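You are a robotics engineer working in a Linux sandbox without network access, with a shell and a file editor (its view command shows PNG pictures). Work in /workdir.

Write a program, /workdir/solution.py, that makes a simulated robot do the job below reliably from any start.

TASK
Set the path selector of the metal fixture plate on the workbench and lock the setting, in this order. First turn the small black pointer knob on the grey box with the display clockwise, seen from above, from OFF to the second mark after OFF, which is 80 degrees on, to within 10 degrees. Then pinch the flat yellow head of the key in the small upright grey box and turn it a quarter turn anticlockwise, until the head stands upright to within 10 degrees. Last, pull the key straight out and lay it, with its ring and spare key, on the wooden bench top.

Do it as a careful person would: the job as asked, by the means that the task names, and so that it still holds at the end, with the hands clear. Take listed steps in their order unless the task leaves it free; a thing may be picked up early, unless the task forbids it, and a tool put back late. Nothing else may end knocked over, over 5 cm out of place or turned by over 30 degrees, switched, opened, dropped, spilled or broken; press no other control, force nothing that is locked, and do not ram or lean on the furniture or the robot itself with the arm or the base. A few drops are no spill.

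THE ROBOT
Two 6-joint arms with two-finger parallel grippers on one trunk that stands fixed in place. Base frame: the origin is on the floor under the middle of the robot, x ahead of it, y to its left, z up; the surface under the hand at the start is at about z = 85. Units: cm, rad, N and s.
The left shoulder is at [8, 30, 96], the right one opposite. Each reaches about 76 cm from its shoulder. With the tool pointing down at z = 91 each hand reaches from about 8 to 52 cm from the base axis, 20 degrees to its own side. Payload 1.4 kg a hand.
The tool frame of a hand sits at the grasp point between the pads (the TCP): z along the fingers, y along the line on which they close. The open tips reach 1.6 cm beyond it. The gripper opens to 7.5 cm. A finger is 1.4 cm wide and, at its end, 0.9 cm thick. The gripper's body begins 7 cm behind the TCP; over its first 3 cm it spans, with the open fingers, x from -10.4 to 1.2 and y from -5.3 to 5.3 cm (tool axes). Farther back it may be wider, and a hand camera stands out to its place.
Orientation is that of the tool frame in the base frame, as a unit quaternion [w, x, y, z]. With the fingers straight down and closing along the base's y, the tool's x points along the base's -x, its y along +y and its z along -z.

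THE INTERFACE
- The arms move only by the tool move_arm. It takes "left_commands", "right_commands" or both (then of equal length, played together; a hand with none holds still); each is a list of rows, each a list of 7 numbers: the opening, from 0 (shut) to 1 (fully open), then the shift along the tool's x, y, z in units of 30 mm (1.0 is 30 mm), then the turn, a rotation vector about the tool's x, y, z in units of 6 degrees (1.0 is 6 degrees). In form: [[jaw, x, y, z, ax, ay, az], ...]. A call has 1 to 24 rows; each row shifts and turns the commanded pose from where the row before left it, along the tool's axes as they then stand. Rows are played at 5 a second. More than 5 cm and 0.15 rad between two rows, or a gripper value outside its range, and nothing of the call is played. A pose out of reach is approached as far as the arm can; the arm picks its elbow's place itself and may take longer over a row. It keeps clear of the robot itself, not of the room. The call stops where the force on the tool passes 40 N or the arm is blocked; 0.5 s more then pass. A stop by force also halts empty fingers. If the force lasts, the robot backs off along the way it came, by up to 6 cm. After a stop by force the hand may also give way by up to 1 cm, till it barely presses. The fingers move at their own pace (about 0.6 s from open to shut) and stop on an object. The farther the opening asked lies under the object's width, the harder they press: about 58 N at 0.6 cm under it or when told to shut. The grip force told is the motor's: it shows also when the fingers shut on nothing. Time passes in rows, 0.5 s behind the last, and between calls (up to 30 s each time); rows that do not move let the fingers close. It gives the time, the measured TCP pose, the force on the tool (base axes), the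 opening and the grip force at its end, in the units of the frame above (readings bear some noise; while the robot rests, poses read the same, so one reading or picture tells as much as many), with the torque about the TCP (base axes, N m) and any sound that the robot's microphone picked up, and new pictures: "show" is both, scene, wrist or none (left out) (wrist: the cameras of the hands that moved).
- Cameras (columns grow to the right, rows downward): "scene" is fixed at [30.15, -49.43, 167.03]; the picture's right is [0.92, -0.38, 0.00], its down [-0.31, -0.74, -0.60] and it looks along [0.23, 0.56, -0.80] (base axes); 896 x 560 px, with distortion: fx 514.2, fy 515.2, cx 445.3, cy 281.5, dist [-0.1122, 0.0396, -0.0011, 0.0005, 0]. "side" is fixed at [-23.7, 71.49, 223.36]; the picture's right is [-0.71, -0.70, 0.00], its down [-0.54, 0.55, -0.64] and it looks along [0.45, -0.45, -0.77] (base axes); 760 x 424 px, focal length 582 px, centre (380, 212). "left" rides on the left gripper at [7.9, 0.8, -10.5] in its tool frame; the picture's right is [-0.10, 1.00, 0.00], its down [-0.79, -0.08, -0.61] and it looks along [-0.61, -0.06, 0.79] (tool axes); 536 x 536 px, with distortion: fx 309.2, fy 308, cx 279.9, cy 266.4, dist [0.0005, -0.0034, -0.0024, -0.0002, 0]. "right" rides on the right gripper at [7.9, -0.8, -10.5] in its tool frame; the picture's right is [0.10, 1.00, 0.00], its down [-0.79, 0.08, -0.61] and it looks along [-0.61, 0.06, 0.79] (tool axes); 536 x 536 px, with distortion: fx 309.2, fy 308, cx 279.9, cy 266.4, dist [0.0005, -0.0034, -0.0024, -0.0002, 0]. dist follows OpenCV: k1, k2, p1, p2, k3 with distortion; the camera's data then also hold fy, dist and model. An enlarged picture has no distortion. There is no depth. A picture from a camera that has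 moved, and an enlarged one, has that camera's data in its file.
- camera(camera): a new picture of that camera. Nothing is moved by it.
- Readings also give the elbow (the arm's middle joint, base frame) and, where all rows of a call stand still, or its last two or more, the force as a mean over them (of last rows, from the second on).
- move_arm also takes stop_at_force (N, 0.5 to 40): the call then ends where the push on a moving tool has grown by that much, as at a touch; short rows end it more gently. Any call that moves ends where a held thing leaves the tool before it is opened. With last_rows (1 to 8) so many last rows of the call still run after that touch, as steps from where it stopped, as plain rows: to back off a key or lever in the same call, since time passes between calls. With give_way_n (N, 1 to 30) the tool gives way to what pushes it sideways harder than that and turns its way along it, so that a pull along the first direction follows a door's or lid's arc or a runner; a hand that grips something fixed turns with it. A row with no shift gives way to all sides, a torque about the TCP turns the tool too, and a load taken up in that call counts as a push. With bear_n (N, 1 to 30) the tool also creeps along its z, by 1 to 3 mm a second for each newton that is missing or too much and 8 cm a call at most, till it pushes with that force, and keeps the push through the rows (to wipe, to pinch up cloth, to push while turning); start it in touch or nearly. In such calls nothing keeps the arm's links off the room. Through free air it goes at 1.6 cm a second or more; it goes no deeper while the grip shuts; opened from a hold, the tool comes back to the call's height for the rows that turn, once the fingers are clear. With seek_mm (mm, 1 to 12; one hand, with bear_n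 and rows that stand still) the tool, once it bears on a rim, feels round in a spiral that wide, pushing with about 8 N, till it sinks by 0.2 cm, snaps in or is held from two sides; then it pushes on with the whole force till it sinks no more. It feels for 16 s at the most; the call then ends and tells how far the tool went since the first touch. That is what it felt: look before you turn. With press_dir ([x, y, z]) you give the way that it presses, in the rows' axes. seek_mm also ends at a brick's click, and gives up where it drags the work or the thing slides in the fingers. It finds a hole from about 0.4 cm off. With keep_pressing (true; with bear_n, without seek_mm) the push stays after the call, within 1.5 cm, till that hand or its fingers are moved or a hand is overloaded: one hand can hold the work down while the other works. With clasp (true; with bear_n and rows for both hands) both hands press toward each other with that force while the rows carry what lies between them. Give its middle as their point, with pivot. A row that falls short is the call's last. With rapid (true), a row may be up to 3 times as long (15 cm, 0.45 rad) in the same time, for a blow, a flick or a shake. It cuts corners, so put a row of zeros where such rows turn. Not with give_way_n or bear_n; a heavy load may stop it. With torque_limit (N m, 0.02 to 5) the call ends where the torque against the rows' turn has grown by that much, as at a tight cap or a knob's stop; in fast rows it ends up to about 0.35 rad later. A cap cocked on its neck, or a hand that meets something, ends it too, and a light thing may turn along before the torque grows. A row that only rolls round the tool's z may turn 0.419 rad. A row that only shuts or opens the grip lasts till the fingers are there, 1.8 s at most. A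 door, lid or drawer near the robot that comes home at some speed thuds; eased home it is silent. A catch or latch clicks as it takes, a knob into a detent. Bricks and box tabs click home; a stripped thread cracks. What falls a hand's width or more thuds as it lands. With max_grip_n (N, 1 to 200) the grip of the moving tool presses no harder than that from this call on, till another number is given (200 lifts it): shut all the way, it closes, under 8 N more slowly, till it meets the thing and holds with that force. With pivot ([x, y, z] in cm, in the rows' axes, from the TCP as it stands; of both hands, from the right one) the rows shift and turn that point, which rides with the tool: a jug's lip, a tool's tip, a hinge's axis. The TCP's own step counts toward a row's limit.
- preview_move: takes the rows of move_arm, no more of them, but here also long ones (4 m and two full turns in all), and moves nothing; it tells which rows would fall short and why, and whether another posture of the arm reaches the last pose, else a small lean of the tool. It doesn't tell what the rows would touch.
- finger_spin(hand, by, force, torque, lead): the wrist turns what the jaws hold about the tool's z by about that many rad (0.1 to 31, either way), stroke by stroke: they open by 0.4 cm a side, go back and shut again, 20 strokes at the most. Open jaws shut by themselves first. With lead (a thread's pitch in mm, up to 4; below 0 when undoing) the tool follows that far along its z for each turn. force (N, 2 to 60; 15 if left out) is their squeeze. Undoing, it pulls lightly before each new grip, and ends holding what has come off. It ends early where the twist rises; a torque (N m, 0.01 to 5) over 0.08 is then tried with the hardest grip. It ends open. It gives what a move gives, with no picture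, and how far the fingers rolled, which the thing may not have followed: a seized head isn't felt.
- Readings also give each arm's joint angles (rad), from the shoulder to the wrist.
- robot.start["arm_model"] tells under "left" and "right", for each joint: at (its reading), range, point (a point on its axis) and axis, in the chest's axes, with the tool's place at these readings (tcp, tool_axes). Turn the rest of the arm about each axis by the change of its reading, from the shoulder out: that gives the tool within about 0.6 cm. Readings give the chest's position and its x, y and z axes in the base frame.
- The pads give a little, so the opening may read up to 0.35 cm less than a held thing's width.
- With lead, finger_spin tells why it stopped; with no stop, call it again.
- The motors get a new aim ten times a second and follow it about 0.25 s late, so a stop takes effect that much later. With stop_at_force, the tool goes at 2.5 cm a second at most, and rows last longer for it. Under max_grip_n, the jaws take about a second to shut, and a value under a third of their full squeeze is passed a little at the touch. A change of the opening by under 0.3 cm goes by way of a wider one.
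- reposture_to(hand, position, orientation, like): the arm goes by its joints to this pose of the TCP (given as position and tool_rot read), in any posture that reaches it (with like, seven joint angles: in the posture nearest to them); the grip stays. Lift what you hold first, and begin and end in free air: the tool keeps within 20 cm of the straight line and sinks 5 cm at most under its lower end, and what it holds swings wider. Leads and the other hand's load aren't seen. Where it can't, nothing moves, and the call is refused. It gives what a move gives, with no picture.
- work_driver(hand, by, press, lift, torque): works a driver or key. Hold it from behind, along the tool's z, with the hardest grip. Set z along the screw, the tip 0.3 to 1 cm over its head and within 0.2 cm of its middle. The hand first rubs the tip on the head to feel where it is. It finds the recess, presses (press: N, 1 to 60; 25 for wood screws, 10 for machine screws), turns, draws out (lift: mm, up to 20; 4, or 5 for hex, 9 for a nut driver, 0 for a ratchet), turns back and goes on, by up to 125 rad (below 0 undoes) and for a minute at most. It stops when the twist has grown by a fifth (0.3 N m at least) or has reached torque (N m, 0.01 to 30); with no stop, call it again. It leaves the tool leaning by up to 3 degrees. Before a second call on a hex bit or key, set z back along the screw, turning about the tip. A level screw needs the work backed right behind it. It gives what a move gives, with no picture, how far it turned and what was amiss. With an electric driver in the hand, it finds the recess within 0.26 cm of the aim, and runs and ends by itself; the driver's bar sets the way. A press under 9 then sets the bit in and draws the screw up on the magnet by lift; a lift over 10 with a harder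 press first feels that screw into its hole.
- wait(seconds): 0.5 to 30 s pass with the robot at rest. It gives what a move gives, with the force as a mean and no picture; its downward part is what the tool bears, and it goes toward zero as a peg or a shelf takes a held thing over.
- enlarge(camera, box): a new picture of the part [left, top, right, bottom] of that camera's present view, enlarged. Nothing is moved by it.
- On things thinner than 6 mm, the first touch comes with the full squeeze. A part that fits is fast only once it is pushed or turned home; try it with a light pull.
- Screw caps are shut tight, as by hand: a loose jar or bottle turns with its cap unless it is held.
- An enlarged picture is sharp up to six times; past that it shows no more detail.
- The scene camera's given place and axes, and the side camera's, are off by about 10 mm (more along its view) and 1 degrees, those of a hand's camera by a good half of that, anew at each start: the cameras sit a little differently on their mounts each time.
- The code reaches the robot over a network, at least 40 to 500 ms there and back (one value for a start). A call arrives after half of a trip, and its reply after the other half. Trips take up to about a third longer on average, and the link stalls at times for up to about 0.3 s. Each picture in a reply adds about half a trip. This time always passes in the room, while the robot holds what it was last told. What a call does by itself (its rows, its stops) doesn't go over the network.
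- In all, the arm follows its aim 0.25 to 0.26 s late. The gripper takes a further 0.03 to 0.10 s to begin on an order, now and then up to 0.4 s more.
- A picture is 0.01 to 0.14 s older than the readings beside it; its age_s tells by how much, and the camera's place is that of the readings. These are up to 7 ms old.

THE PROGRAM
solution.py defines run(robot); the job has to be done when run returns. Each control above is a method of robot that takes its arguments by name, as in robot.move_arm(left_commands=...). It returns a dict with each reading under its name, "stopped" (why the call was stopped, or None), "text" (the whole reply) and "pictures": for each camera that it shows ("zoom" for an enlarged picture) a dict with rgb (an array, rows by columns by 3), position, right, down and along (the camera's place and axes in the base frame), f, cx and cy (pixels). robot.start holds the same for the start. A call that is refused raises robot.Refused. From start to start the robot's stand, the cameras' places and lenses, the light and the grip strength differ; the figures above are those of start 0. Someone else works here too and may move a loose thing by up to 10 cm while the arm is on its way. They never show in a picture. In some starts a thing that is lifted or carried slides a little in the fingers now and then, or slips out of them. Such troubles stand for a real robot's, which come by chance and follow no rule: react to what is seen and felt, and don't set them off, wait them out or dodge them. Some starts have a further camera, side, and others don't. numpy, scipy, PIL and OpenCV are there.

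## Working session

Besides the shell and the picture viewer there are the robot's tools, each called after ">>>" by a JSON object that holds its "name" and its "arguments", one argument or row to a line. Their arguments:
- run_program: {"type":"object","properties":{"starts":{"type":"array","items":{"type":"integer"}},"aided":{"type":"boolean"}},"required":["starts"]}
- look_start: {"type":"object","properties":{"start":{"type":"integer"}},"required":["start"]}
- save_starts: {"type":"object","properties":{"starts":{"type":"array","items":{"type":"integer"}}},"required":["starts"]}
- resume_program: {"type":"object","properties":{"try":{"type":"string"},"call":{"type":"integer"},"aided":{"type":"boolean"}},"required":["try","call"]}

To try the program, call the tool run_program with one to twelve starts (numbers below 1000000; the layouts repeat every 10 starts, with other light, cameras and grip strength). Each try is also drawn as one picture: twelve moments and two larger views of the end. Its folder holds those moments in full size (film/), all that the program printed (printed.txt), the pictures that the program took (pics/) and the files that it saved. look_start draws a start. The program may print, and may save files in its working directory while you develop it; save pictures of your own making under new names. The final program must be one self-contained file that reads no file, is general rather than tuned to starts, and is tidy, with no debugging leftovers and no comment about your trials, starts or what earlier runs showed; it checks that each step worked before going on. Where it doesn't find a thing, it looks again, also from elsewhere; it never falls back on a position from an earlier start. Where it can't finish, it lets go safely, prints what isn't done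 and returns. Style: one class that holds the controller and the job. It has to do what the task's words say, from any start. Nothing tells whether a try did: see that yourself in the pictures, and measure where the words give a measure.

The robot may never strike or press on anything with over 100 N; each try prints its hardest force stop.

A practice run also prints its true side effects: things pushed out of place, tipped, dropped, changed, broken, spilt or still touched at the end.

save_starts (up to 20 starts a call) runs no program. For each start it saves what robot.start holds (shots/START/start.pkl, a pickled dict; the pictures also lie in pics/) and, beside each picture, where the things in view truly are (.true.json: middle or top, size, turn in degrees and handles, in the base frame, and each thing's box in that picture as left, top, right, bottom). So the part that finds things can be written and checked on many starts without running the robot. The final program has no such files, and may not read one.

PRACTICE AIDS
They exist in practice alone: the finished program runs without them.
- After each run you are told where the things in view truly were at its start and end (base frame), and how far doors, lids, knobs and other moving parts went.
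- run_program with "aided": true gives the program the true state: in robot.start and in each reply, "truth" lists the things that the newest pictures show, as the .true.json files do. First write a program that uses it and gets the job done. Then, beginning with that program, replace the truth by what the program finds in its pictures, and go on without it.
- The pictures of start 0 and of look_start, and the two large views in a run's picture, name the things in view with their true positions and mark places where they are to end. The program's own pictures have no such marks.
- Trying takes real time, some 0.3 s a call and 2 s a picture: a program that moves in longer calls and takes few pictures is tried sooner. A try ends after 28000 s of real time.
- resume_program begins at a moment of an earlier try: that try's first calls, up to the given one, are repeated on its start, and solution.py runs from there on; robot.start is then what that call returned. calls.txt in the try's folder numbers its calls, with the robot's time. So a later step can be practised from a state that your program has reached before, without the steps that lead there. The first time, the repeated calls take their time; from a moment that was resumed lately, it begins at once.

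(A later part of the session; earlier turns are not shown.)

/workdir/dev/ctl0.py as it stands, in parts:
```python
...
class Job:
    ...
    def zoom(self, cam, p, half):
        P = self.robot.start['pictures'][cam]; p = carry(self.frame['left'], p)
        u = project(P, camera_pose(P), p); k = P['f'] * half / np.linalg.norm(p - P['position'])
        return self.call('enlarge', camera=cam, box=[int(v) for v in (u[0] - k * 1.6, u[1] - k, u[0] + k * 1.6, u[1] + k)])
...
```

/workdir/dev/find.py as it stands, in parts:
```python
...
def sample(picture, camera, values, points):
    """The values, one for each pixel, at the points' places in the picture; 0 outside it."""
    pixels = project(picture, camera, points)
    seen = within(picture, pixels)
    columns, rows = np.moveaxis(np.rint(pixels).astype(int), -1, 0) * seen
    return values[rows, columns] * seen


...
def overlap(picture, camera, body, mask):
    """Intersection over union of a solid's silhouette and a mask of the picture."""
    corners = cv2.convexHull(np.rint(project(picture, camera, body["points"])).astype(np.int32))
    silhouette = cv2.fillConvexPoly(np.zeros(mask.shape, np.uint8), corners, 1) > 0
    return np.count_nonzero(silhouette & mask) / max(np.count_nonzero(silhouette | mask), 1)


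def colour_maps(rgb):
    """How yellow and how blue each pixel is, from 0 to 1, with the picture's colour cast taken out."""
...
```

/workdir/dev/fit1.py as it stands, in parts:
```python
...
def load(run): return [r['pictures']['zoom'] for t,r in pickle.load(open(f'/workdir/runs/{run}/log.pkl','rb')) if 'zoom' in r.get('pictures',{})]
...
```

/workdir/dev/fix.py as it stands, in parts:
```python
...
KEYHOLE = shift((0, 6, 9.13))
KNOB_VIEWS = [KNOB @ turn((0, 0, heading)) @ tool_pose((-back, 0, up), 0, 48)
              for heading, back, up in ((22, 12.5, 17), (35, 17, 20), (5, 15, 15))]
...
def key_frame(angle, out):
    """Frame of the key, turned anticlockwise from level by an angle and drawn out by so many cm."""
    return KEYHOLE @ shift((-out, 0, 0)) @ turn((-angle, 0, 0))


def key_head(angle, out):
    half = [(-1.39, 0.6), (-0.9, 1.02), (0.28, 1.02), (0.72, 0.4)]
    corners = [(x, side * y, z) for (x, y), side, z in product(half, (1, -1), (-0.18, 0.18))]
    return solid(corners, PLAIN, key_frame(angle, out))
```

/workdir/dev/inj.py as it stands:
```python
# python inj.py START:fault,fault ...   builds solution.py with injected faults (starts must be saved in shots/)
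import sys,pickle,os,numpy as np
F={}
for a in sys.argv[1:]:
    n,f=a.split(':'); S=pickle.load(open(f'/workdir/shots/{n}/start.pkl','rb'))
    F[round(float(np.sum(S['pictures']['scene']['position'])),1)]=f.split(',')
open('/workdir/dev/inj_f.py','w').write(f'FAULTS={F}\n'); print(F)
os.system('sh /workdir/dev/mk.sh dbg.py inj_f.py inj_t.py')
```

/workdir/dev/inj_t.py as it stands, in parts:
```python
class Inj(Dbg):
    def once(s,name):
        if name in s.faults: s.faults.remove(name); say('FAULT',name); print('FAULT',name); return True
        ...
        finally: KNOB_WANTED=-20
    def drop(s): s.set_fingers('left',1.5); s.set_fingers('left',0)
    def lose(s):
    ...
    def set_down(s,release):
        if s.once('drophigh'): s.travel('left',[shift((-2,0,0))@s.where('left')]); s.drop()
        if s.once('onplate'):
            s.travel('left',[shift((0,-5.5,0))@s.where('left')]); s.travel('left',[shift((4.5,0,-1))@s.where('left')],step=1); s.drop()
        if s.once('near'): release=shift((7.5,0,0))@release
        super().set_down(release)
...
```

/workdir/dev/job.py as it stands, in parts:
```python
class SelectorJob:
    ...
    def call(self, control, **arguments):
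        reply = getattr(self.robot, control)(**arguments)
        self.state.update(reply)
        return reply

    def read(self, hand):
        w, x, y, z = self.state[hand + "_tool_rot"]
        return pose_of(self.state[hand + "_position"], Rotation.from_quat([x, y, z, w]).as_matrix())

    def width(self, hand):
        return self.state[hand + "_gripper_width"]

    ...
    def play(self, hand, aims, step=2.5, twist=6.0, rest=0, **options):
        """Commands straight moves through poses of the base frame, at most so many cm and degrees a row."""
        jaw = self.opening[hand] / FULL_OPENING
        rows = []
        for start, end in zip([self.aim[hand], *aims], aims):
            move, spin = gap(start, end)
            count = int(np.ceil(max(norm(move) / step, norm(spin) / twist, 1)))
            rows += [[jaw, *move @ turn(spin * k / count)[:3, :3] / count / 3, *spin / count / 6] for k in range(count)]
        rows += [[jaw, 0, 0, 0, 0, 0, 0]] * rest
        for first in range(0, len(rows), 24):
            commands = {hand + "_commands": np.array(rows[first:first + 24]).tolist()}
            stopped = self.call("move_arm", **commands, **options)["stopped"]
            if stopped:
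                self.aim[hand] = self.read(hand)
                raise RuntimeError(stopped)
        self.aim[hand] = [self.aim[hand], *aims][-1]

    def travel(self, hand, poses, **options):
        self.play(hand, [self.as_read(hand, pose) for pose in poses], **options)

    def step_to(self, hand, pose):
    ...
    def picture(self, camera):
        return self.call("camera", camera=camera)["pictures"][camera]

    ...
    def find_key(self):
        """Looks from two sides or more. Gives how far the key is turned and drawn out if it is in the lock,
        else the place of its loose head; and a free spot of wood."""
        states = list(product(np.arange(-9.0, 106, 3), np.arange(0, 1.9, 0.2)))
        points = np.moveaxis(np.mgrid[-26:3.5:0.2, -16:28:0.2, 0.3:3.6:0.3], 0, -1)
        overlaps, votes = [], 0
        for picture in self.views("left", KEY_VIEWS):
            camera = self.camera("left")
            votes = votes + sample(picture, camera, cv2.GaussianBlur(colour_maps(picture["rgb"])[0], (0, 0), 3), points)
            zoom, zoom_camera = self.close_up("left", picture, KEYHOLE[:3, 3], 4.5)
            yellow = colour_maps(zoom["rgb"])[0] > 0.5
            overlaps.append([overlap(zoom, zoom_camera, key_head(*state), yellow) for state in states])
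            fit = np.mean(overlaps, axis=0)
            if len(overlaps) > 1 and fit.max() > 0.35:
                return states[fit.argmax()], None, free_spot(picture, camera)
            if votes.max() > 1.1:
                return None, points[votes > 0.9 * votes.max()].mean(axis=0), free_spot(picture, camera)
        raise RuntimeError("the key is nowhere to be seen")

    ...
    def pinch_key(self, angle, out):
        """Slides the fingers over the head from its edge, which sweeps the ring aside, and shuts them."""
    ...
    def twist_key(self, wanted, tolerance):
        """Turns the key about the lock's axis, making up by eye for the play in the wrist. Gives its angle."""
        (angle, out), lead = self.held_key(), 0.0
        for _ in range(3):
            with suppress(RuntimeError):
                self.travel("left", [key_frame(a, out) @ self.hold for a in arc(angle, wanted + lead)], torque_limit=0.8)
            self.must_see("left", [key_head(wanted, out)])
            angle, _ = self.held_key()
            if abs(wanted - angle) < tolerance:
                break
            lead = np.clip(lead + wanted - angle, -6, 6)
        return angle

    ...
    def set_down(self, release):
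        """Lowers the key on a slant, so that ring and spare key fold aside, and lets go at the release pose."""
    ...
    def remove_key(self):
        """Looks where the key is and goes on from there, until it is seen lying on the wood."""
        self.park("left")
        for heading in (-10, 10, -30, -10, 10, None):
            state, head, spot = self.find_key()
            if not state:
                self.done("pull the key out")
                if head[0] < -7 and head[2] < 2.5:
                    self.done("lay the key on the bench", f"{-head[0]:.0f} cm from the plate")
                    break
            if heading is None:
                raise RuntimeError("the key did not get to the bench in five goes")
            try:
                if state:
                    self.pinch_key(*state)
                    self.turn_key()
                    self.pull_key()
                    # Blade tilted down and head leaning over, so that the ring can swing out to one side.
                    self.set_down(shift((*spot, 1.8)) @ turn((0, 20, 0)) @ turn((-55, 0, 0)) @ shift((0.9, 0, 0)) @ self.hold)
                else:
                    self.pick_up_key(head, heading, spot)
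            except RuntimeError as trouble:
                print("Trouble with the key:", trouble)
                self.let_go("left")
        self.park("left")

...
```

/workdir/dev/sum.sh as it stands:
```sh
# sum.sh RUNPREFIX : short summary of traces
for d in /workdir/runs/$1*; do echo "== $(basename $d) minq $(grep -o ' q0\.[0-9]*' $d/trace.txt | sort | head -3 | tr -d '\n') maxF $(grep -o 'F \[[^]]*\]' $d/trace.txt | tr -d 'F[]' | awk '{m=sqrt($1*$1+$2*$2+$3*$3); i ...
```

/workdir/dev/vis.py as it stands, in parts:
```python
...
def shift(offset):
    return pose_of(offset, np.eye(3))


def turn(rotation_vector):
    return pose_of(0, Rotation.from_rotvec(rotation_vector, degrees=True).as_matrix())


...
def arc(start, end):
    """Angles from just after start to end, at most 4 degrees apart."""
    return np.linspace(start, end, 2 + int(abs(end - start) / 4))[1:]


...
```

```bash
cd /workdir; sh dev/sum.sh 015; head -32 runs/015_start41/trace.txt | cut -c1-200; sed -n 14,26p runs/015_start41/calls.txt | cut -c1-220
```

```text
== 015_start32 minq  q0.75 q0.79 q0.80 maxF 12
KNOB 60.0 | 14 fingers right 0.0 -> 0.89 39.8 at [  7.36 -13.72   8.19] |KNOB -20.0 |FIND [0. 0.] None (-11, 3) IoU [0.8  0.74] 0.77 | 43 fingers left 0.0 -> 0.31 56.7 at [-0.98  4.43  9.08] |KEY 98 97.5|KEY 91 92.2|FIND None [-10.97   3.04   1.57] (-11, 7) IoU [0. 0.] 0.00 |
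== 015_start41 minq  q0.77 q0.77 q0.80 maxF 11
KNOB 60.0 |   >> 13 ['stopped in row 1 (right hand): the held thing left the tool; the commanded pose is now the measured|KNOB 50.0 | 31 fingers right 0.0 -> 0.89 22.0 at [  7.52 -13.81   8.18] |KNOB -20.0 |FIND [0. 0.] None (-11, 3) IoU [0.79 0.73] 0.76 | 60 fingers left 0.0 -> 0.32 54.9 at [-0.95  4.43  9.11] |KEY 98 97.0|KEY 91 92.0|FIND None [-11.03   3.16   1.51] (-11, 7) IoU [0. 0.] 0.00 |
== 015_start42 minq  q0.72 q0.78 q0.80 maxF 11
KNOB 60.0 | 14 fingers right 0.0 -> 0.88 39.6 at [  7.43 -13.71   8.04] |KNOB -20.0 |FIND [0. 0.] None (-11, 3) IoU [0.79 0.72] 0.76 | 43 fingers left 0.0 -> 0.31 57.6 at [-1.    4.37  9.14] |KEY 98 97.3|KEY 91 92.4|FIND None [-10.82   3.17   1.56] (-11, 11) IoU [0. 0.] 0.00 |
== 015_start49 minq  q0.77 q0.78 q0.78 maxF 16
KNOB 60.0 | 14 fingers right 0.0 -> 0.9 31.7 at [  7.38 -13.65   7.94] |KNOB -18.0 |FIND [0. 0.] None (-11, 3) IoU [0.78 0.73] 0.76 | 43 fingers left 0.0 -> 0.29 50.4 at [-0.87  4.39  9.09] |KEY 98 97.2|KEY 91 92.0|FIND None [-11.19   3.29   1.52] (-11, 11) IoU [0. 0.] 0.00 |
== 015_start51 minq  q0.73 q0.77 q0.78 maxF 10
KNOB 60.0 | 16 fingers right 0.0 -> 0.9 17.0 at [  7.31 -13.77   8.55] |KNOB -20.0 |FIND [0. 0.] None (-11, 3) IoU [0.77 0.72] 0.74 | 45 fingers left 0.0 -> 0.31 54.9 at [-1.    4.38  9.17] |KEY 98 97.6|KEY 91 92.7|FIND None [-10.54   2.67   1.44] (-11, 11) IoU [0. 0.] 0.00 |
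== 015_start59 minq  q0.65 q0.68 q0.73 maxF 15
KNOB 60.0 | 18 fingers right 0.0 -> 0.9 16.4 at [  7.37 -13.72   8.01] |KNOB -20.0 |FIND [0. 0.] None (-11, 3) IoU [0.79 0.73] 0.76 | 47 fingers left 0.0 -> 0.35 50.9 at [-0.99  4.39  9.15] |KEY 98 97.0|KEY 91 92.2|FIND None [-11.19   2.97   1.63] (-11, 7) IoU [0. 0.] 0.00 |
  3 r sw9  q0.89 at [ -4.48 -18.89  16.44] d [-0.57 -0.47 -0.48] [0. 2. 4.] err [-0.39 -0.71 -0.56] [1. 2. 5.] F [5 1 3] w 7.51 
KNOB 60.0 
  6 r sw6  q0.86 at [  5.12 -15.72  15.2 ] d [-0.01  0.29 -0.08] [-1. -1.  1.] err [-0.26  0.3  -0.05] [-1.  0.  2.] F [-8  0  0] w 3.28 
  8 r sw0  q0.83 at [  7.58 -14.04  12.73] d [ 0.14 -0.33 -0.12] [0. 0. 0.] err [ 0.27 -0.31 -0.02] [ 0.  0. -0.] F [-11  -1   0] w 3.28 
 10 r sw0  q0.77 at [  7.55 -13.82  10.86] d [-0.03 -0.03  0.03] [-0.  0. -0.] err [ 0.24 -0.09  0.11] [ 1. -1. -0.] F [0 0 3] w 3.28 
   >> 13 ['stopped in row 1 (right hand): the held thing left the tool; the commanded pose is now the measured one']
 16 fingers right 2.2 -> 2.19 0.0 at [  7.39 -13.7    8.12] 
 19 r sw9  q0.88 at [ -4.08 -18.15  16.4 ] d [-0.15  0.09  0.32] [ 0. -0. -1.] err [ 0.01  0.03 -0.6 ] [ 0.  1. -1.] F [-5 -2 -5] w 7.51 
KNOB 50.0 
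 22 r sw6  q0.87 at [  5.17 -15.76  15.03] d [ 0.12  0.14 -0.26] [-0. -0.  1.] err [-0.21  0.26 -0.22] [-0. -0.  1.] F [0 0 0] w 4.46 
 24 r sw0  q0.80 at [  7.45 -14.1   12.46] d [ 0.08 -0.23  0.05] [0. 0. 0.] err [ 0.14 -0.37 -0.29] [-0.  0.  1.] F [-10  -2   0] w 3.22 
 26 r sw0  q0.77 at [  7.31 -13.63  10.3 ] d [-0.04  0.06 -0.11] [-0.  0. -0.] err [-0.    0.1  -0.45] [ 0.  0. -0.] F [-6 -1  1] w 3.22 
 31 fingers right 0.0 -> 0.89 22.0 at [  7.52 -13.81   8.18] 
   >> 32 ['heard: click, click']
 34 fingers right 2.6 -> 2.63 0.0 at [  7.11 -13.44   8.38] 
 37 r sw9  q0.89 at [ -4.39 -17.9   16.69] d [-0.2   0.27  0.18] [ 0.  0. -1.] err [-0.3   0.28 -0.31] [-0.  0. -1.] F [-4  0 -3] w 7.49 
KNOB -20.0 
 42 l sw9  q0.81 at [-17.5   19.45  14.45] d [0.27 0.24 0.51] [-2.  1.  1.] err [0.5  0.45 0.45] [-2.  2.  0.] F [5 0 1] w 7.48 
 45 l sw9  q0.88 at [-20.11   8.22  13.9 ] d [ 0.13  0.03 -0.1 ] [-1. -2.  1.] err [-0.11  0.22 -0.1 ] [-1. -2.  1.] F [ 1  1 -1] w 7.48 
FIND [0. 0.] None (-11, 3) IoU [0.79 0.73] 0.76 
 48 l sw6  q0.88 at [-6.2  -0.97  9.81] d [-0.44 -0.48  0.21] [1. 1. 1.] err [-0.22 -0.48  0.68] [1. 1. 0.] F [-4  5  2] w 1.96 
 50 l sw0  q0.84 at [-2.07 -0.57  9.  ] d [-0.15 -0.27 -0.23] [ 1. -0. -0.] err [-0.09 -0.08 -0.13] [ 0.  0. -1.] F [-6  5  2] w 1.96 
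 52 l sw0  q0.85 at [-0.82  0.95  8.88] d [ 0.02 -0.03 -0.1 ] [0. 0. 0.] err [ 0.17  0.04 -0.25] [0. 0. 1.] F [-2  2  0] w 1.96 
 54 l sw0  q0.86 at [-0.95  2.28  9.11] d [-0.03 -0.01  0.04] [-0. -0. -0.] err [ 0.04 -0.03 -0.02] [-0.  0. -0.] F [ 5 -5  1] w 1.96 
 56 l sw0  q0.86 at [-1.15  3.63  9.08] d [ 0.02  0.   -0.06] [ 0. -0.  0.] err [-0.16  0.12 -0.05] [ 0. -0.  1.] F [ 7 -7 -5] w 1.96 
 58 l sw0  q0.83 at [-0.94  4.44  8.97] d [ 0.03 -0.03  0.  ] [ 0. -0. -0.] err [ 0.04 -0.07 -0.16] [ 0. -0.  0.] F [ 5 -5 -2] w 1.96 
 60 fingers left 0.0 -> 0.32 54.9 at [-0.95  4.43  9.11] 
 61 l sw0  q0.85 at [-0.93  4.43  9.14] d [0.02 0.01 0.03] [0. 0. 0.] err [ 0.06 -0.08  0.01] [-0. -0. -0.] F [ 2 -2 -1] w 0.32 
 63 l sw0  q0.86 at [-0.95  4.52  9.6 ] d [0.04 0.09 0.25] [-1. -0.  0.] err [-0.02 -0.01 -0.07] [-1. -0.  1.] F [ 6 -4 -2] w 0.32 
KEY 20 18.2
 65 l sw0  q0.85 at [-0.96  4.84 10.19] d [0.06 0.11 0.07] [-0. -1.  0.] err [-0.02 -0.05 -0.05] [-1. -0.  1.] F [ 1 -4  0] w 0.32 
KEY 45 43.5
14 30.1 s move_arm
15 31.4 s move_arm
16 32.9 s move_arm
17 35.9 s move_arm
18 38.2 s move_arm
19 38.6 s camera
20 42.8 s enlarge
21 47.2 s move_arm
22 47.6 s camera
23 52.4 s move_arm
24 52.7 s camera
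25 55.3 s move_arm
26 55.6 s camera
```

```bash
cd /workdir/dev; python - <<'E'
import pickle
L=pickle.load(open('../runs/015_start41/log.pkl','rb'))
for i in (11,12,13,14):
    n,kw,r,_=L[i]; print(i+1,n,{k:v for k,v in kw.items() if 'comm' not in k},len(kw.get('right_commands',[])),r.get('time_s'),r.get('right_gripper_width'),r.get('right_gripper_force'),r.get('right_ft_force'),r.get('stopped'))
E
head -22 ../runs/015_start59/trace.txt | cut -c1-180
```

```text
12 move_arm {} 2 27.0 3.28 0.0 [2.9, 0.2, 1.5] None
13 move_arm {'max_grip_n': 20} 1 29.1 0.91 3.0 [5.5, -0.7, 0.0] stopped in row 1 (right hand): the held thing left the tool; the commanded pose is now the measured one
14 move_arm {} 1 30.1 0.9 38.2 [3.1, 0.3, 0.1] None
15 move_arm {} 1 31.4 2.19 0.1 [2.3, 0.5, 0.7] None
  3 r sw9  q0.84 at [ -3.22 -19.32  17.08] d [ 1.06 -0.8  -0.19] [ 1.  1. -1.] err [ 0.87 -1.14  0.08] [ 1.  1. -1.] F [-12  -4  -6] w 7.51 
KNOB 60.0 
  6 r sw6  q0.88 at [  5.11 -15.47  15.37] d [ 0.12  0.5  -0.05] [-0. -0.  0.] err [-0.27  0.56  0.12] [-0.  0.  1.] F [-15  -1  -2] w 3.23 
  8 r sw0  q0.90 at [  7.59 -13.91  13.08] d [ 0.07 -0.3  -0.18] [0. 0. 0.] err [ 0.28 -0.18  0.33] [ 0. -1. -1.] F [-15  -3  -2] w 3.23 
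 10 r sw0  q0.73 at [  7.1  -13.73   9.82] d [-0.06 -0.02 -0.14] [0. 0. 0.] err [-0.21 -0.   -0.93] [-0.  1.  1.] F [2 0 0] w 3.23 
 12 r sw0  q0.80 at [  7.59 -13.61  11.55] d [0.04 0.01 0.04] [-0.  0.  0.] err [0.28 0.12 0.8 ] [ 0. -1. -1.] F [-4 -2 -1] w 3.23 
 14 r sw0  q0.78 at [  7.35 -13.65  11.08] d [-0.02  0.07  0.03] [-0.  0. -0.] err [0.05 0.08 0.33] [ 0. -0. -0.] F [-3 -1 -2] w 3.23 
 18 fingers right 0.0 -> 0.9 16.4 at [  7.37 -13.72   8.01] 
   >> 19 ['heard: click, click']
 21 fingers right 2.6 -> 2.59 0.1 at [  7.63 -13.22   7.88] 
 24 r sw9  q0.88 at [ -4.57 -18.15  17.29] d [-0.38 -0.06  0.53] [ 0. -1. -1.] err [-0.48  0.03  0.29] [ 0. -1. -1.] F [-11  -4  -6] w 7.47 
KNOB -20.0 
 29 l sw9  q0.68 at [-17.41  19.16  13.63] d [ 0.46 -0.01 -0.1 ] [-1.  1.  2.] err [ 0.59  0.16 -0.37] [-1.  2.  1.] F [5 1 1] w 7.5 
 32 l sw9  q0.80 at [-20.43   8.37  14.2 ] d [-0.28  0.19  0.14] [-0. -1.  0.] err [-0.43  0.37  0.2 ] [-0. -1.  1.] F [-4  4 -3] w 7.5 
FIND [0. 0.] None (-11, 3) IoU [0.79 0.73] 0.76 
 35 l sw6  q0.81 at [-6.03 -0.68  9.39] d [-0.15 -0.37 -0.02] [1. 0. 1.] err [-0.05 -0.19  0.26] [1. 0. 1.] F [-6  6  3] w 1.92 
 37 l sw0  q0.82 at [-2.21 -0.83  9.01] d [-0.11 -0.27 -0.01] [ 0. -0. -0.] err [-0.23 -0.34 -0.12] [ 0.  0. -0.] F [-7  6  1] w 1.92 
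 39 l sw0  q0.75 at [-0.89  0.97  8.69] d [ 0.   -0.04 -0.16] [0. 0. 0.] err [ 0.09  0.06 -0.44] [0. 0. 1.] F [ 6 -6 -4] w 1.92 
 41 l sw0  q0.78 at [-1.05  2.29  9.14] d [-0.01 -0.01  0.02] [-0. -0. -0.] err [-0.07 -0.02  0.01] [0. 0. 0.] F [ 6 -5 -3] w 1.92 
 43 l sw0  q0.77 at [-0.91  3.47  9.13] d [ 0.03  0.03 -0.03] [0. 0. 0.] err [ 0.07 -0.04 -0.  ] [ 0. -0.  0.] F [ 4 -4 -3] w 1.92 
 45 l sw0  q0.78 at [-0.98  4.36  8.97] d [ 0.02 -0.05  0.04] [ 0. -0. -0.] err [ 0.   -0.15 -0.16] [-0. -0. -0.] F [-3  2 -2] w 1.92 
 47 fingers left 0.0 -> 0.35 50.9 at [-0.99  4.39  9.15] 
```

```bash
cd /workdir/dev; python - <<'E'
s=open('job.py').read()
s=s.replace('''            stopped = self.call("move_arm", **commands, **options)["stopped"]
            if stopped:
                self.aim[hand] = self.read(hand)
                raise RuntimeError(stopped)
''','''            stopped = self.call("move_arm", **commands, **options)["stopped"]
            if stopped:
                self.aim[hand] = self.read(hand)
                if "left the tool" not in stopped or self.width(hand) < 0.1:
                    raise RuntimeError(stopped)
                # The fingers still hold something: it has only settled between them.
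                self.play(hand, aims[-1:], step, twist, rest, **options)
                return
''')
s=s.replace('''                self.travel("left", [key_frame(a, out) @ self.hold for a in arc(angle, wanted + lead)], torque_limit=0.8)
''','''                path = [key_frame(a, out) @ self.hold for a in arc(angle, wanted + lead)]
                self.travel("left", path, torque_limit=0.8)
''')
s=s.replace('''                    # Blade tilted down and head leaning over, so that the ring can swing out to one side.
                    self.set_down(shift((*spot, 1.8)) @ turn((0, 20, 0)) @ turn((-55, 0, 0)) @ shift((0.9, 0, 0)) @ self.hold)
''','''                    self.set_down(shift((*spot, 0)) @ KEY_AT_REST @ self.hold)
''')
s=s.replace('''            votes = votes + sample(picture, camera, cv2.GaussianBlur(colour_maps(picture["rgb"])[0], (0, 0), 3), points)
''','''            yellow = cv2.GaussianBlur(colour_maps(picture["rgb"])[0], (0, 0), 3)
            votes = votes + sample(picture, camera, yellow, points)
''')
s=s.replace('''            yellow = colour_maps(zoom["rgb"])[0] > 0.5
            overlaps.append([overlap(zoom, zoom_camera, key_head(*state), yellow) for state in states])''','''            mask = colour_maps(zoom["rgb"])[0] > 0.5
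            overlaps.append([overlap(zoom, zoom_camera, key_head(*state), mask) for state in states])''')
open('job.py','w').write(s)
s=open('fix.py').read()
s=s.replace('''KNOB_VIEWS =''','''# The key as it is let go: blade tilted down and head leaning over, so that the ring swings out to one side.
KEY_AT_REST = shift((0, 0, 1.8)) @ turn((0, 20, 0)) @ turn((-55, 0, 0)) @ shift((0.9, 0, 0))
KNOB_VIEWS =''',1)
open('fix.py','w').write(s)
s=open('inj_t.py').read()
s=s.replace('''        if s.once('near')''','''        if s.once('far15'): release=shift((0,12,0))@release
        if s.once('farm1'): release=shift((0,-4,0))@release
        if s.once('near')''')
s=s.replace('''    def drop(s)''','''    def pinch_key(s,*a):
        super().pinch_key(*a)
        if s.once('refuse'): s.call('move_arm',left_commands=[[2,0,0,0,0,0,0]])
    def drop(s)''')
open('inj_t.py','w').write(s)
E
awk 'length>120{print FILENAME": "FNR}' vis.py fix.py find.py job.py
python inj.py 20:halfout,drop3 21:endturn,onplate 22:near 23:far15 24:refuse 26:midturn,farm1
```

```text
{241.7: ['halfout', 'drop3'], 163.8: ['endturn', 'onplate'], 282.7: ['near'], 234.8: ['far15'], 153.1: ['refuse'], 220.7: ['midturn', 'farm1']}
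```

>>> {"name": "run_program", "arguments": {
  "starts": [20,21,22,23,24,26],
  "aided": true
}}

```text
start 20: the program ran to its end; ended at 140 s after 80 calls; force stops 0; side effects: none; picture: runs/016_start20/film.png
truly, at the start (base frame, cm): path selector middle [70.5, -8.5, 91.9], turned to 0.0 degrees (shut 0.0, open 120.0); fixture key switch middle [65.1, 11.0, 94.1], turned to 90.0 degrees (shut 0.0, open 90.0); plain spare fixture key middle [62.1, 11.1, 90.9], turned to 0.0 degrees (shut 0.0, open 80.0); fixture key ring middle [62.1, 11.0, 93.0], turned to 88.7 degrees (shut 0.0, open 360.0); fixture key middle [63.7, 11.0, 94.1], turned -3.0 degrees; left bench drawer middle [56.3, 11.7, 70.3], slid to 0.0 (shut 0.0, open 40.0); pointer stand middle [70.0, 35.0, 88.0], turned -90.0 degrees; teach pointer middle [70.0, 34.7, 92.6], turned -90.0 degrees; touch pad one middle [69.5, 21.0, 92.1], slid to -0.0 (shut 0.0, open 0.5); parts pallet middle [72.5, -35.0, 86.5], turned -90.0 degrees; path clear button middle [69.0, -13.8, 91.6], slid to -0.0 (shut 0.0, open 0.4); right bench drawer middle [56.3, -57.8, 70.3], slid to 0.0 (shut 0.0, open 40.0); touch pad three middle [73.5, 11.0, 96.1], slid to -0.0 (shut 0.0, open 0.5); touch pad five middle [68.5, 1.0, 91.1], slid to -0.0 (shut 0.0, open 0.5)
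truly, at the end (base frame, cm): path selector middle [70.5, -8.5, 91.9], turned to 79.0 degrees (shut 0.0, open 120.0); fixture key switch middle [65.1, 11.0, 94.1], turned to 0.6 degrees (shut 0.0, open 90.0); fixture key middle [54.8, 9.2, 87.0], turned -93.0 degrees; fixture key ring middle [55.9, 9.9, 85.6], turned to -2.8 degrees (shut 0.0, open 360.0); plain spare fixture key middle [58.1, 9.9, 85.5], turned to -7.6 degrees (shut 0.0, open 80.0); teach pointer middle [70.0, 34.7, 92.6], turned -90.0 degrees; touch pad one middle [69.5, 21.0, 92.1], slid to -0.0 (shut 0.0, open 0.5); pointer stand middle [70.0, 35.0, 88.0], turned -90.0 degrees; path clear button middle [69.0, -13.8, 91.6], slid to -0.0 (shut 0.0, open 0.4); parts pallet middle [72.5, -35.0, 86.5], turned -90.0 degrees; left bench drawer middle [56.3, 11.7, 70.3], slid to 0.0 (shut 0.0, open 40.0); touch pad three middle [73.5, 11.0, 96.1], slid to -0.0 (shut 0.0, open 0.5); touch pad five middle [68.5, 1.0, 91.1], slid to -0.0 (shut 0.0, open 0.5); right bench drawer middle [56.3, -57.8, 70.3], slid to 0.0 (shut 0.0, open 40.0); touch pad two middle [83.5, 20.0, 102.1], slid to -0.0 (shut 0.0, open 0.5)
truly, parts that move: path selector turns from 0 (shut) to 120 (open) degrees: 0 at the start, 0 to 79 on the way, 79 at the end; fixture key switch turns from 0 (shut) to 90 (open) degrees: 90 at the start, 0.6 to 90 on the way, 0.6 at the end; plain spare fixture key turns from 0 (shut) to 80 (open) degrees: 0 at the start, -9.4 to 0.3 on the way, -7.6 at the end; fixture key ring turns from 0 (shut) to 360 (open) degrees: 88.7 at the start, -5.8 to 88.7 on the way, -2.8 at the end; left bench drawer slides from 0 (shut) to 400 (open) mm: 0 at the start, 0 to 0 on the way, 0 at the end; touch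 pad one slides from 0 (shut) to 5 (open) mm: -0 at the start, -0 to -0 on the way, -0 at the end; path clear button slides from 0 (shut) to 4 (open) mm: -0 at the start, -0 to -0 on the way, -0 at the end; right bench drawer slides from 0 (shut) to 400 (open) mm: 0 at the start, 0 to 0 on the way, 0 at the end
set the selector: 80 degrees from OFF
turn the key: 92 degrees
FAULT halfout
Trouble with the key: injected
pull the key out: ok
lay the key on the bench: 8 cm from the plate

start 21: the program ran to its end; ended at 298 s after 148 calls; force stops 0; side effects: none; picture: runs/016_start21/film.png
truly, at the start (base frame, cm): path selector middle [65.5, -13.5, 91.9], turned to 0.0 degrees (shut 0.0, open 120.0); fixture key switch middle [60.1, 6.0, 94.1], turned to 90.0 degrees (shut 0.0, open 90.0); pointer stand middle [65.0, 30.0, 88.0], turned -90.0 degrees; teach pointer middle [65.0, 29.7, 92.6], turned -90.0 degrees; path clear button middle [64.0, -18.8, 91.6], slid to -0.0 (shut 0.0, open 0.4); touch pad one middle [64.5, 16.0, 92.1], slid to -0.0 (shut 0.0, open 0.5); parts pallet middle [67.5, -40.0, 86.5], turned -90.0 degrees; plain spare fixture key middle [57.1, 6.1, 90.9], turned to 0.0 degrees (shut 0.0, open 80.0); fixture key middle [58.7, 6.0, 94.1], turned -3.0 degrees; left bench drawer middle [51.3, 6.7, 70.3], slid to 0.0 (shut 0.0, open 40.0); touch pad five middle [63.5, -4.0, 91.1], slid to -0.0 (shut 0.0, open 0.5); touch pad three middle [68.5, 6.0, 96.1], slid to -0.0 (shut 0.0, open 0.5); sponge middle [79.0, 40.0, 86.6]; dull sleeve middle [83.0, -32.0, 88.1], turned -90.0 degrees; touch pad two middle [78.5, 15.0, 102.1], slid to -0.0 (shut 0.0, open 0.5); touch pad six middle [75.5, -6.0, 99.1], slid to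 -0.0 (shut 0.0, open 0.5)
truly, at the end (base frame, cm): path selector middle [65.5, -13.5, 91.9], turned to 79.8 degrees (shut 0.0, open 120.0); fixture key switch middle [60.1, 6.0, 94.1], turned to 0.7 degrees (shut 0.0, open 90.0); teach pointer middle [65.0, 29.7, 92.6], turned -90.0 degrees; path clear button middle [64.0, -18.8, 91.6], slid to -0.0 (shut 0.0, open 0.4); pointer stand middle [65.0, 30.0, 88.0], turned -90.0 degrees; touch pad one middle [64.5, 16.0, 92.1], slid to -0.0 (shut 0.0, open 0.5); fixture key middle [47.5, 2.0, 87.2], turned -122.0 degrees; parts pallet middle [67.5, -40.0, 86.5], turned -90.0 degrees; plain spare fixture key middle [47.7, -1.2, 85.4], turned to 1.1 degrees (shut 0.0, open 80.0); fixture key ring middle [48.1, 0.9, 85.6], turned to 66.9 degrees (shut 0.0, open 360.0); touch pad five middle [63.5, -4.0, 91.1], slid to -0.0 (shut 0.0, open 0.5); touch pad three middle [68.5, 6.0, 96.1], slid to -0.0 (shut 0.0, open 0.5); left bench drawer middle [51.3, 6.7, 70.3], slid to 0.0 (shut 0.0, open 40.0); touch pad two middle [78.5, 15.0, 102.1], slid to -0.0 (shut 0.0, open 0.5); touch pad six middle [75.5, -6.0, 99.1], slid to -0.0 (shut 0.0, open 0.5); sponge middle [79.0, 40.0, 86.6]
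truly, parts that move: path selector turns from 0 (shut) to 120 (open) degrees: 0 at the start, 0 to 79.8 on the way, 79.8 at the end; fixture key switch turns from 0 (shut) to 90 (open) degrees: 90 at the start, 0.7 to 90 on the way, 0.7 at the end; path clear button slides from 0 (shut) to 4 (open) mm: -0 at the start, -0 to -0 on the way, -0 at the end; touch pad one slides from 0 (shut) to 5 (open) mm: -0 at the start, -0 to -0 on the way, -0 at the end; plain spare fixture key turns from 0 (shut) to 80 (open) degrees: 0 at the start, -80 to 69.1 on the way, 1.1 at the end; left bench drawer slides from 0 (shut) to 400 (open) mm: 0 at the start, 0 to 0 on the way, 0 at the end; touch pad five slides from 0 (shut) to 5 (open) mm: -0 at the start, -0 to -0 on the way, -0 at the end; touch pad three slides from 0 (shut) to 5 (open) mm: -0 at the start, -0 to -0 on the way, -0 at the end
set the selector: 80 degrees from OFF
FAULT endturn
Trouble with the key: injected
turn the key: 92 degrees
pull the key out: ok
FAULT onplate
Trouble with the key: the key slipped out of the fingers
lay the key on the bench: 10 cm from the plate

start 22: the program ran to its end; ended at 178 s after 116 calls; force stops 0; side effects: none; picture: runs/016_start22/film.png
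truly, at the start (base frame, cm): path selector middle [65.5, -8.5, 91.9], turned to 0.0 degrees (shut 0.0, open 120.0); fixture key switch middle [60.1, 11.0, 94.1], turned to 90.0 degrees (shut 0.0, open 90.0); plain spare fixture key middle [57.1, 11.1, 90.9], turned to 0.0 degrees (shut 0.0, open 80.0); pointer stand middle [65.0, 35.0, 88.0], turned -90.0 degrees; fixture key ring middle [57.1, 11.0, 93.0], turned to 88.7 degrees (shut 0.0, open 360.0); teach pointer middle [65.0, 34.7, 92.6], turned -90.0 degrees; touch pad one middle [64.5, 21.0, 92.1], slid to -0.0 (shut 0.0, open 0.5); fixture key middle [58.7, 11.0, 94.1], turned -3.0 degrees; left bench drawer middle [51.3, 11.7, 70.3], slid to 0.0 (shut 0.0, open 40.0); parts pallet middle [67.5, -35.0, 86.5], turned -90.0 degrees; path clear button middle [64.0, -13.8, 91.6], slid to -0.0 (shut 0.0, open 0.4); touch pad three middle [68.5, 11.0, 96.1], slid to -0.0 (shut 0.0, open 0.5); right bench drawer middle [51.3, -57.8, 70.3], slid to 0.0 (shut 0.0, open 40.0); touch pad five middle [63.5, 1.0, 91.1], slid to -0.0 (shut 0.0, open 0.5); sponge middle [79.0, 45.0, 86.6]; touch pad two middle [78.5, 20.0, 102.1], slid to -0.0 (shut 0.0, open 0.5)
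truly, at the end (base frame, cm): path selector middle [65.5, -8.5, 91.9], turned to 77.9 degrees (shut 0.0, open 120.0); fixture key switch middle [60.1, 11.0, 94.1], turned to 0.9 degrees (shut 0.0, open 90.0); plain spare fixture key middle [45.0, 9.4, 85.9], turned to -28.2 degrees (shut 0.0, open 80.0); teach pointer middle [65.0, 34.7, 92.6], turned -90.0 degrees; fixture key ring middle [46.3, 7.8, 86.1], turned to -72.6 degrees (shut 0.0, open 360.0); touch pad one middle [64.5, 21.0, 92.1], slid to -0.0 (shut 0.0, open 0.5); fixture key middle [48.3, 7.5, 85.9], turned -69.0 degrees; pointer stand middle [65.0, 35.0, 88.0], turned -90.0 degrees; path clear button middle [64.0, -13.8, 91.6], slid to -0.0 (shut 0.0, open 0.4); parts pallet middle [67.5, -35.0, 86.5], turned -90.0 degrees; touch pad three middle [68.5, 11.0, 96.1], slid to -0.0 (shut 0.0, open 0.5); left bench drawer middle [51.3, 11.7, 70.3], slid to 0.0 (shut 0.0, open 40.0); touch pad five middle [63.5, 1.0, 91.1], slid to -0.0 (shut 0.0, open 0.5); touch pad two middle [78.5, 20.0, 102.1], slid to -0.0 (shut 0.0, open 0.5); right bench drawer middle [51.3, -57.8, 70.3], slid to 0.0 (shut 0.0, open 40.0); granite surface plate middle [68.5, -61.0, 87.0], turned -90.0 degrees
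truly, parts that move: path selector turns from 0 (shut) to 120 (open) degrees: 0 at the start, 0 to 77.9 on the way, 77.9 at the end; fixture key switch turns from 0 (shut) to 90 (open) degrees: 90 at the start, 0.9 to 90 on the way, 0.9 at the end; plain spare fixture key turns from 0 (shut) to 80 (open) degrees: 0 at the start, -61.4 to 15.5 on the way, -28.2 at the end; fixture key ring turns from 0 (shut) to 360 (open) degrees: 88.7 at the start, -76.6 to 88.7 on the way, -72.6 at the end; touch pad one slides from 0 (shut) to 5 (open) mm: -0 at the start, -0 to -0 on the way, -0 at the end; left bench drawer slides from 0 (shut) to 400 (open) mm: 0 at the start, 0 to 0 on the way, 0 at the end; path clear button slides from 0 (shut) to 4 (open) mm: -0 at the start, -0 to -0 on the way, -0 at the end; touch pad three slides from 0 (shut) to 5 (open) mm: -0 at the start, -0 to -0 on the way, -0 at the end
set the selector: 78 degrees from OFF
turn the key: 92 degrees
pull the key out: ok
FAULT near
lay the key on the bench: 12 cm from the plate

start 23: the program ran to its end; ended at 135 s after 87 calls; force stops 0; side effects: none; picture: runs/016_start23/film.png
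truly, at the start (base frame, cm): path selector middle [70.5, -8.5, 91.9], turned to 0.0 degrees (shut 0.0, open 120.0); fixture key switch middle [65.1, 11.0, 94.1], turned to 90.0 degrees (shut 0.0, open 90.0); plain spare fixture key middle [62.1, 11.1, 90.9], turned to 0.0 degrees (shut 0.0, open 80.0); fixture key ring middle [62.1, 11.0, 93.0], turned to 88.7 degrees (shut 0.0, open 360.0); fixture key middle [63.7, 11.0, 94.1], turned -3.0 degrees; left bench drawer middle [56.3, 11.7, 70.3], slid to 0.0 (shut 0.0, open 40.0); pointer stand middle [70.0, 35.0, 88.0], turned -90.0 degrees; teach pointer middle [70.0, 34.7, 92.6], turned -90.0 degrees; touch pad one middle [69.5, 21.0, 92.1], slid to -0.0 (shut 0.0, open 0.5); parts pallet middle [72.5, -35.0, 86.5], turned -90.0 degrees; path clear button middle [69.0, -13.8, 91.6], slid to -0.0 (shut 0.0, open 0.4); right bench drawer middle [56.3, -57.8, 70.3], slid to 0.0 (shut 0.0, open 40.0); touch pad three middle [73.5, 11.0, 96.1], slid to -0.0 (shut 0.0, open 0.5); touch pad five middle [68.5, 1.0, 91.1], slid to -0.0 (shut 0.0, open 0.5)
truly, at the end (base frame, cm): path selector middle [70.5, -8.5, 91.9], turned to 78.1 degrees (shut 0.0, open 120.0); fixture key switch middle [65.1, 11.0, 94.1], turned to 0.9 degrees (shut 0.0, open 90.0); plain spare fixture key middle [51.1, 23.0, 86.0], turned to -36.4 degrees (shut 0.0, open 80.0); fixture key ring middle [51.9, 21.1, 86.1], turned to -42.4 degrees (shut 0.0, open 360.0); fixture key middle [53.6, 20.2, 85.8], turned -97.0 degrees; teach pointer middle [70.0, 34.7, 92.6], turned -90.0 degrees; touch pad one middle [69.5, 21.0, 92.1], slid to -0.0 (shut 0.0, open 0.5); pointer stand middle [70.0, 35.0, 88.0], turned -90.0 degrees; path clear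 button middle [69.0, -13.8, 91.6], slid to -0.0 (shut 0.0, open 0.4); parts pallet middle [72.5, -35.0, 86.5], turned -90.0 degrees; left bench drawer middle [56.3, 11.7, 70.3], slid to 0.0 (shut 0.0, open 40.0); touch pad three middle [73.5, 11.0, 96.1], slid to -0.0 (shut 0.0, open 0.5); touch pad five middle [68.5, 1.0, 91.1], slid to -0.0 (shut 0.0, open 0.5); right bench drawer middle [56.3, -57.8, 70.3], slid to 0.0 (shut 0.0, open 40.0); touch pad two middle [83.5, 20.0, 102.1], slid to -0.0 (shut 0.0, open 0.5)
truly, parts that move: path selector turns from 0 (shut) to 120 (open) degrees: 0 at the start, 0 to 78.1 on the way, 78.1 at the end; fixture key switch turns from 0 (shut) to 90 (open) degrees: 90 at the start, 0.9 to 90 on the way, 0.9 at the end; plain spare fixture key turns from 0 (shut) to 80 (open) degrees: 0 at the start, -63.8 to 16.5 on the way, -36.4 at the end; fixture key ring turns from 0 (shut) to 360 (open) degrees: 88.7 at the start, -42.4 to 88.7 on the way, -42.4 at the end; left bench drawer slides from 0 (shut) to 400 (open) mm: 0 at the start, 0 to 0 on the way, 0 at the end; touch pad one slides from 0 (shut) to 5 (open) mm: -0 at the start, -0 to -0 on the way, -0 at the end; path clear button slides from 0 (shut) to 4 (open) mm: -0 at the start, -0 to -0 on the way, -0 at the end; right bench drawer slides from 0 (shut) to 400 (open) mm: 0 at the start, 0 to 0 on the way, 0 at the end
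set the selector: 78 degrees from OFF
turn the key: 92 degrees
pull the key out: ok
FAULT far15
lay the key on the bench: 11 cm from the plate

start 24: the program ran to its end; ended at 101 s after 53 calls; force stops 0; side effects: none; picture: runs/016_start24/film.png
truly, at the start (base frame, cm): path selector middle [65.5, -13.5, 91.9], turned to 0.0 degrees (shut 0.0, open 120.0); fixture key switch middle [60.1, 6.0, 94.1], turned to 90.0 degrees (shut 0.0, open 90.0); pointer stand middle [65.0, 30.0, 88.0], turned -90.0 degrees; teach pointer middle [65.0, 29.7, 92.6], turned -90.0 degrees; path clear button middle [64.0, -18.8, 91.6], slid to -0.0 (shut 0.0, open 0.4); touch pad one middle [64.5, 16.0, 92.1], slid to -0.0 (shut 0.0, open 0.5); plain spare fixture key middle [57.1, 6.1, 90.9], turned to 0.0 degrees (shut 0.0, open 80.0); parts pallet middle [67.5, -40.0, 86.5], turned -90.0 degrees; fixture key middle [58.7, 6.0, 94.1], turned -3.0 degrees; left bench drawer middle [51.3, 6.7, 70.3], slid to 0.0 (shut 0.0, open 40.0); touch pad five middle [63.5, -4.0, 91.1], slid to -0.0 (shut 0.0, open 0.5); touch pad three middle [68.5, 6.0, 96.1], slid to -0.0 (shut 0.0, open 0.5); right bench drawer middle [51.3, -62.8, 70.3], slid to 0.0 (shut 0.0, open 40.0); sponge middle [79.0, 40.0, 86.6]; dull sleeve middle [83.0, -32.0, 88.1], turned -90.0 degrees; touch pad two middle [78.5, 15.0, 102.1], slid to -0.0 (shut 0.0, open 0.5)
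truly, at the end (base frame, cm): path selector middle [65.5, -13.5, 91.9], turned to 78.8 degrees (shut 0.0, open 120.0); fixture key switch middle [60.1, 6.0, 94.1], turned to 90.0 degrees (shut 0.0, open 90.0); fixture key middle [58.7, 6.1, 94.1], turned 87.0 degrees; fixture key ring middle [57.1, 6.1, 93.0], turned to 90.1 degrees (shut 0.0, open 360.0); plain spare fixture key middle [57.1, 6.2, 90.9], turned to 0.2 degrees (shut 0.0, open 80.0); touch pad five middle [63.5, -4.0, 91.1], slid to -0.0 (shut 0.0, open 0.5); touch pad three middle [68.5, 6.0, 96.1], slid to -0.0 (shut 0.0, open 0.5); touch pad one middle [64.5, 16.0, 92.1], slid to -0.0 (shut 0.0, open 0.5); touch pad six middle [75.5, -6.0, 99.1], slid to -0.0 (shut 0.0, open 0.5); path clear button middle [64.0, -18.8, 91.6], slid to -0.0 (shut 0.0, open 0.4); left bench drawer middle [51.3, 6.7, 70.3], slid to 0.0 (shut 0.0, open 40.0); touch pad four middle [80.0, 2.0, 107.1], slid to -0.0 (shut 0.0, open 0.5); touch pad two middle [78.5, 15.0, 102.1], slid to -0.0 (shut 0.0, open 0.5); teach pointer middle [65.0, 29.7, 92.6], turned -90.0 degrees; pointer stand middle [65.0, 30.0, 88.0], turned -90.0 degrees; parts pallet middle [67.5, -40.0, 86.5], turned -90.0 degrees
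truly, parts that move: path selector turns from 0 (shut) to 120 (open) degrees: 0 at the start, 0 to 78.9 on the way, 78.8 at the end; fixture key switch turns from 0 (shut) to 90 (open) degrees: 90 at the start, 90 to 90 on the way, 90 at the end; path clear button slides from 0 (shut) to 4 (open) mm: -0 at the start, -0 to -0 on the way, -0 at the end; touch pad one slides from 0 (shut) to 5 (open) mm: -0 at the start, -0 to -0 on the way, -0 at the end; plain spare fixture key turns from 0 (shut) to 80 (open) degrees: 0 at the start, 0 to 0.4 on the way, 0.2 at the end; left bench drawer slides from 0 (shut) to 400 (open) mm: 0 at the start, 0 to 0 on the way, 0 at the end; touch pad five slides from 0 (shut) to 5 (open) mm: -0 at the start, -0 to -0 on the way, -0 at the end; touch pad three slides from 0 (shut) to 5 (open) mm: -0 at the start, -0 to -0 on the way, -0 at the end
set the selector: 80 degrees from OFF
FAULT refuse
Gave up: 2 is not a number from 0 to 1. Not done: turn the key; pull the key out; lay the key on the bench.

start 26: the program ran to its end; ended at 183 s after 120 calls; force stops 0; side effects: none; picture: runs/016_start26/film.png
truly, at the start (base frame, cm): path selector middle [70.5, -8.5, 91.9], turned to 0.0 degrees (shut 0.0, open 120.0); fixture key switch middle [65.1, 11.0, 94.1], turned to 90.0 degrees (shut 0.0, open 90.0); plain spare fixture key middle [62.1, 11.1, 90.9], turned to 0.0 degrees (shut 0.0, open 80.0); fixture key ring middle [62.1, 11.0, 93.0], turned to 88.7 degrees (shut 0.0, open 360.0); fixture key middle [63.7, 11.0, 94.1], turned -3.0 degrees; pointer stand middle [70.0, 35.0, 88.0], turned -90.0 degrees; left bench drawer middle [56.3, 11.7, 70.3], slid to 0.0 (shut 0.0, open 40.0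); teach pointer middle [70.0, 34.7, 92.6], turned -90.0 degrees; touch pad one middle [69.5, 21.0, 92.1], slid to -0.0 (shut 0.0, open 0.5); parts pallet middle [72.5, -35.0, 86.5], turned -90.0 degrees; path clear button middle [69.0, -13.8, 91.6], slid to -0.0 (shut 0.0, open 0.4); right bench drawer middle [56.3, -57.8, 70.3], slid to 0.0 (shut 0.0, open 40.0); touch pad three middle [73.5, 11.0, 96.1], slid to -0.0 (shut 0.0, open 0.5); touch pad five middle [68.5, 1.0, 91.1], slid to -0.0 (shut 0.0, open 0.5)
truly, at the end (base frame, cm): path selector middle [70.5, -8.5, 91.9], turned to 79.5 degrees (shut 0.0, open 120.0); fixture key switch middle [65.1, 11.0, 94.1], turned to -0.0 degrees (shut 0.0, open 90.0); plain spare fixture key middle [50.8, 6.4, 86.0], turned to -30.6 degrees (shut 0.0, open 80.0); teach pointer middle [70.0, 34.7, 92.6], turned -90.0 degrees; touch pad one middle [69.5, 21.0, 92.1], slid to -0.0 (shut 0.0, open 0.5); fixture key ring middle [51.9, 4.7, 86.1], turned to -43.9 degrees (shut 0.0, open 360.0); fixture key middle [53.8, 4.1, 85.8], turned -86.0 degrees; pointer stand middle [70.0, 35.0, 88.0], turned -90.0 degrees; path clear button middle [69.0, -13.8, 91.6], slid to -0.0 (shut 0.0, open 0.4); parts pallet middle [72.5, -35.0, 86.5], turned -90.0 degrees; touch pad three middle [73.5, 11.0, 96.1], slid to -0.0 (shut 0.0, open 0.5); left bench drawer middle [56.3, 11.7, 70.3], slid to 0.0 (shut 0.0, open 40.0); touch pad five middle [68.5, 1.0, 91.1], slid to -0.0 (shut 0.0, open 0.5); touch pad two middle [83.5, 20.0, 102.1], slid to -0.0 (shut 0.0, open 0.5); right bench drawer middle [56.3, -57.8, 70.3], slid to 0.0 (shut 0.0, open 40.0)
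truly, parts that move: path selector turns from 0 (shut) to 120 (open) degrees: 0 at the start, 0 to 79.5 on the way, 79.5 at the end; fixture key switch turns from 0 (shut) to 90 (open) degrees: 90 at the start, -0 to 90 on the way, -0 at the end; plain spare fixture key turns from 0 (shut) to 80 (open) degrees: 0 at the start, -68.4 to 16.9 on the way, -30.6 at the end; fixture key ring turns from 0 (shut) to 360 (open) degrees: 88.7 at the start, -43.9 to 88.7 on the way, -43.9 at the end; left bench drawer slides from 0 (shut) to 400 (open) mm: 0 at the start, 0 to 0 on the way, 0 at the end; touch pad one slides from 0 (shut) to 5 (open) mm: -0 at the start, -0 to -0 on the way, -0 at the end; path clear button slides from 0 (shut) to 4 (open) mm: -0 at the start, -0 to -0 on the way, -0 at the end; right bench drawer slides from 0 (shut) to 400 (open) mm: 0 at the start, 0 to 0 on the way, 0 at the end
set the selector: 80 degrees from OFF
FAULT midturn
Trouble with the key: injected
turn the key: 93 degrees
pull the key out: ok
FAULT farm1
lay the key on the bench: 11 cm from the plate
```

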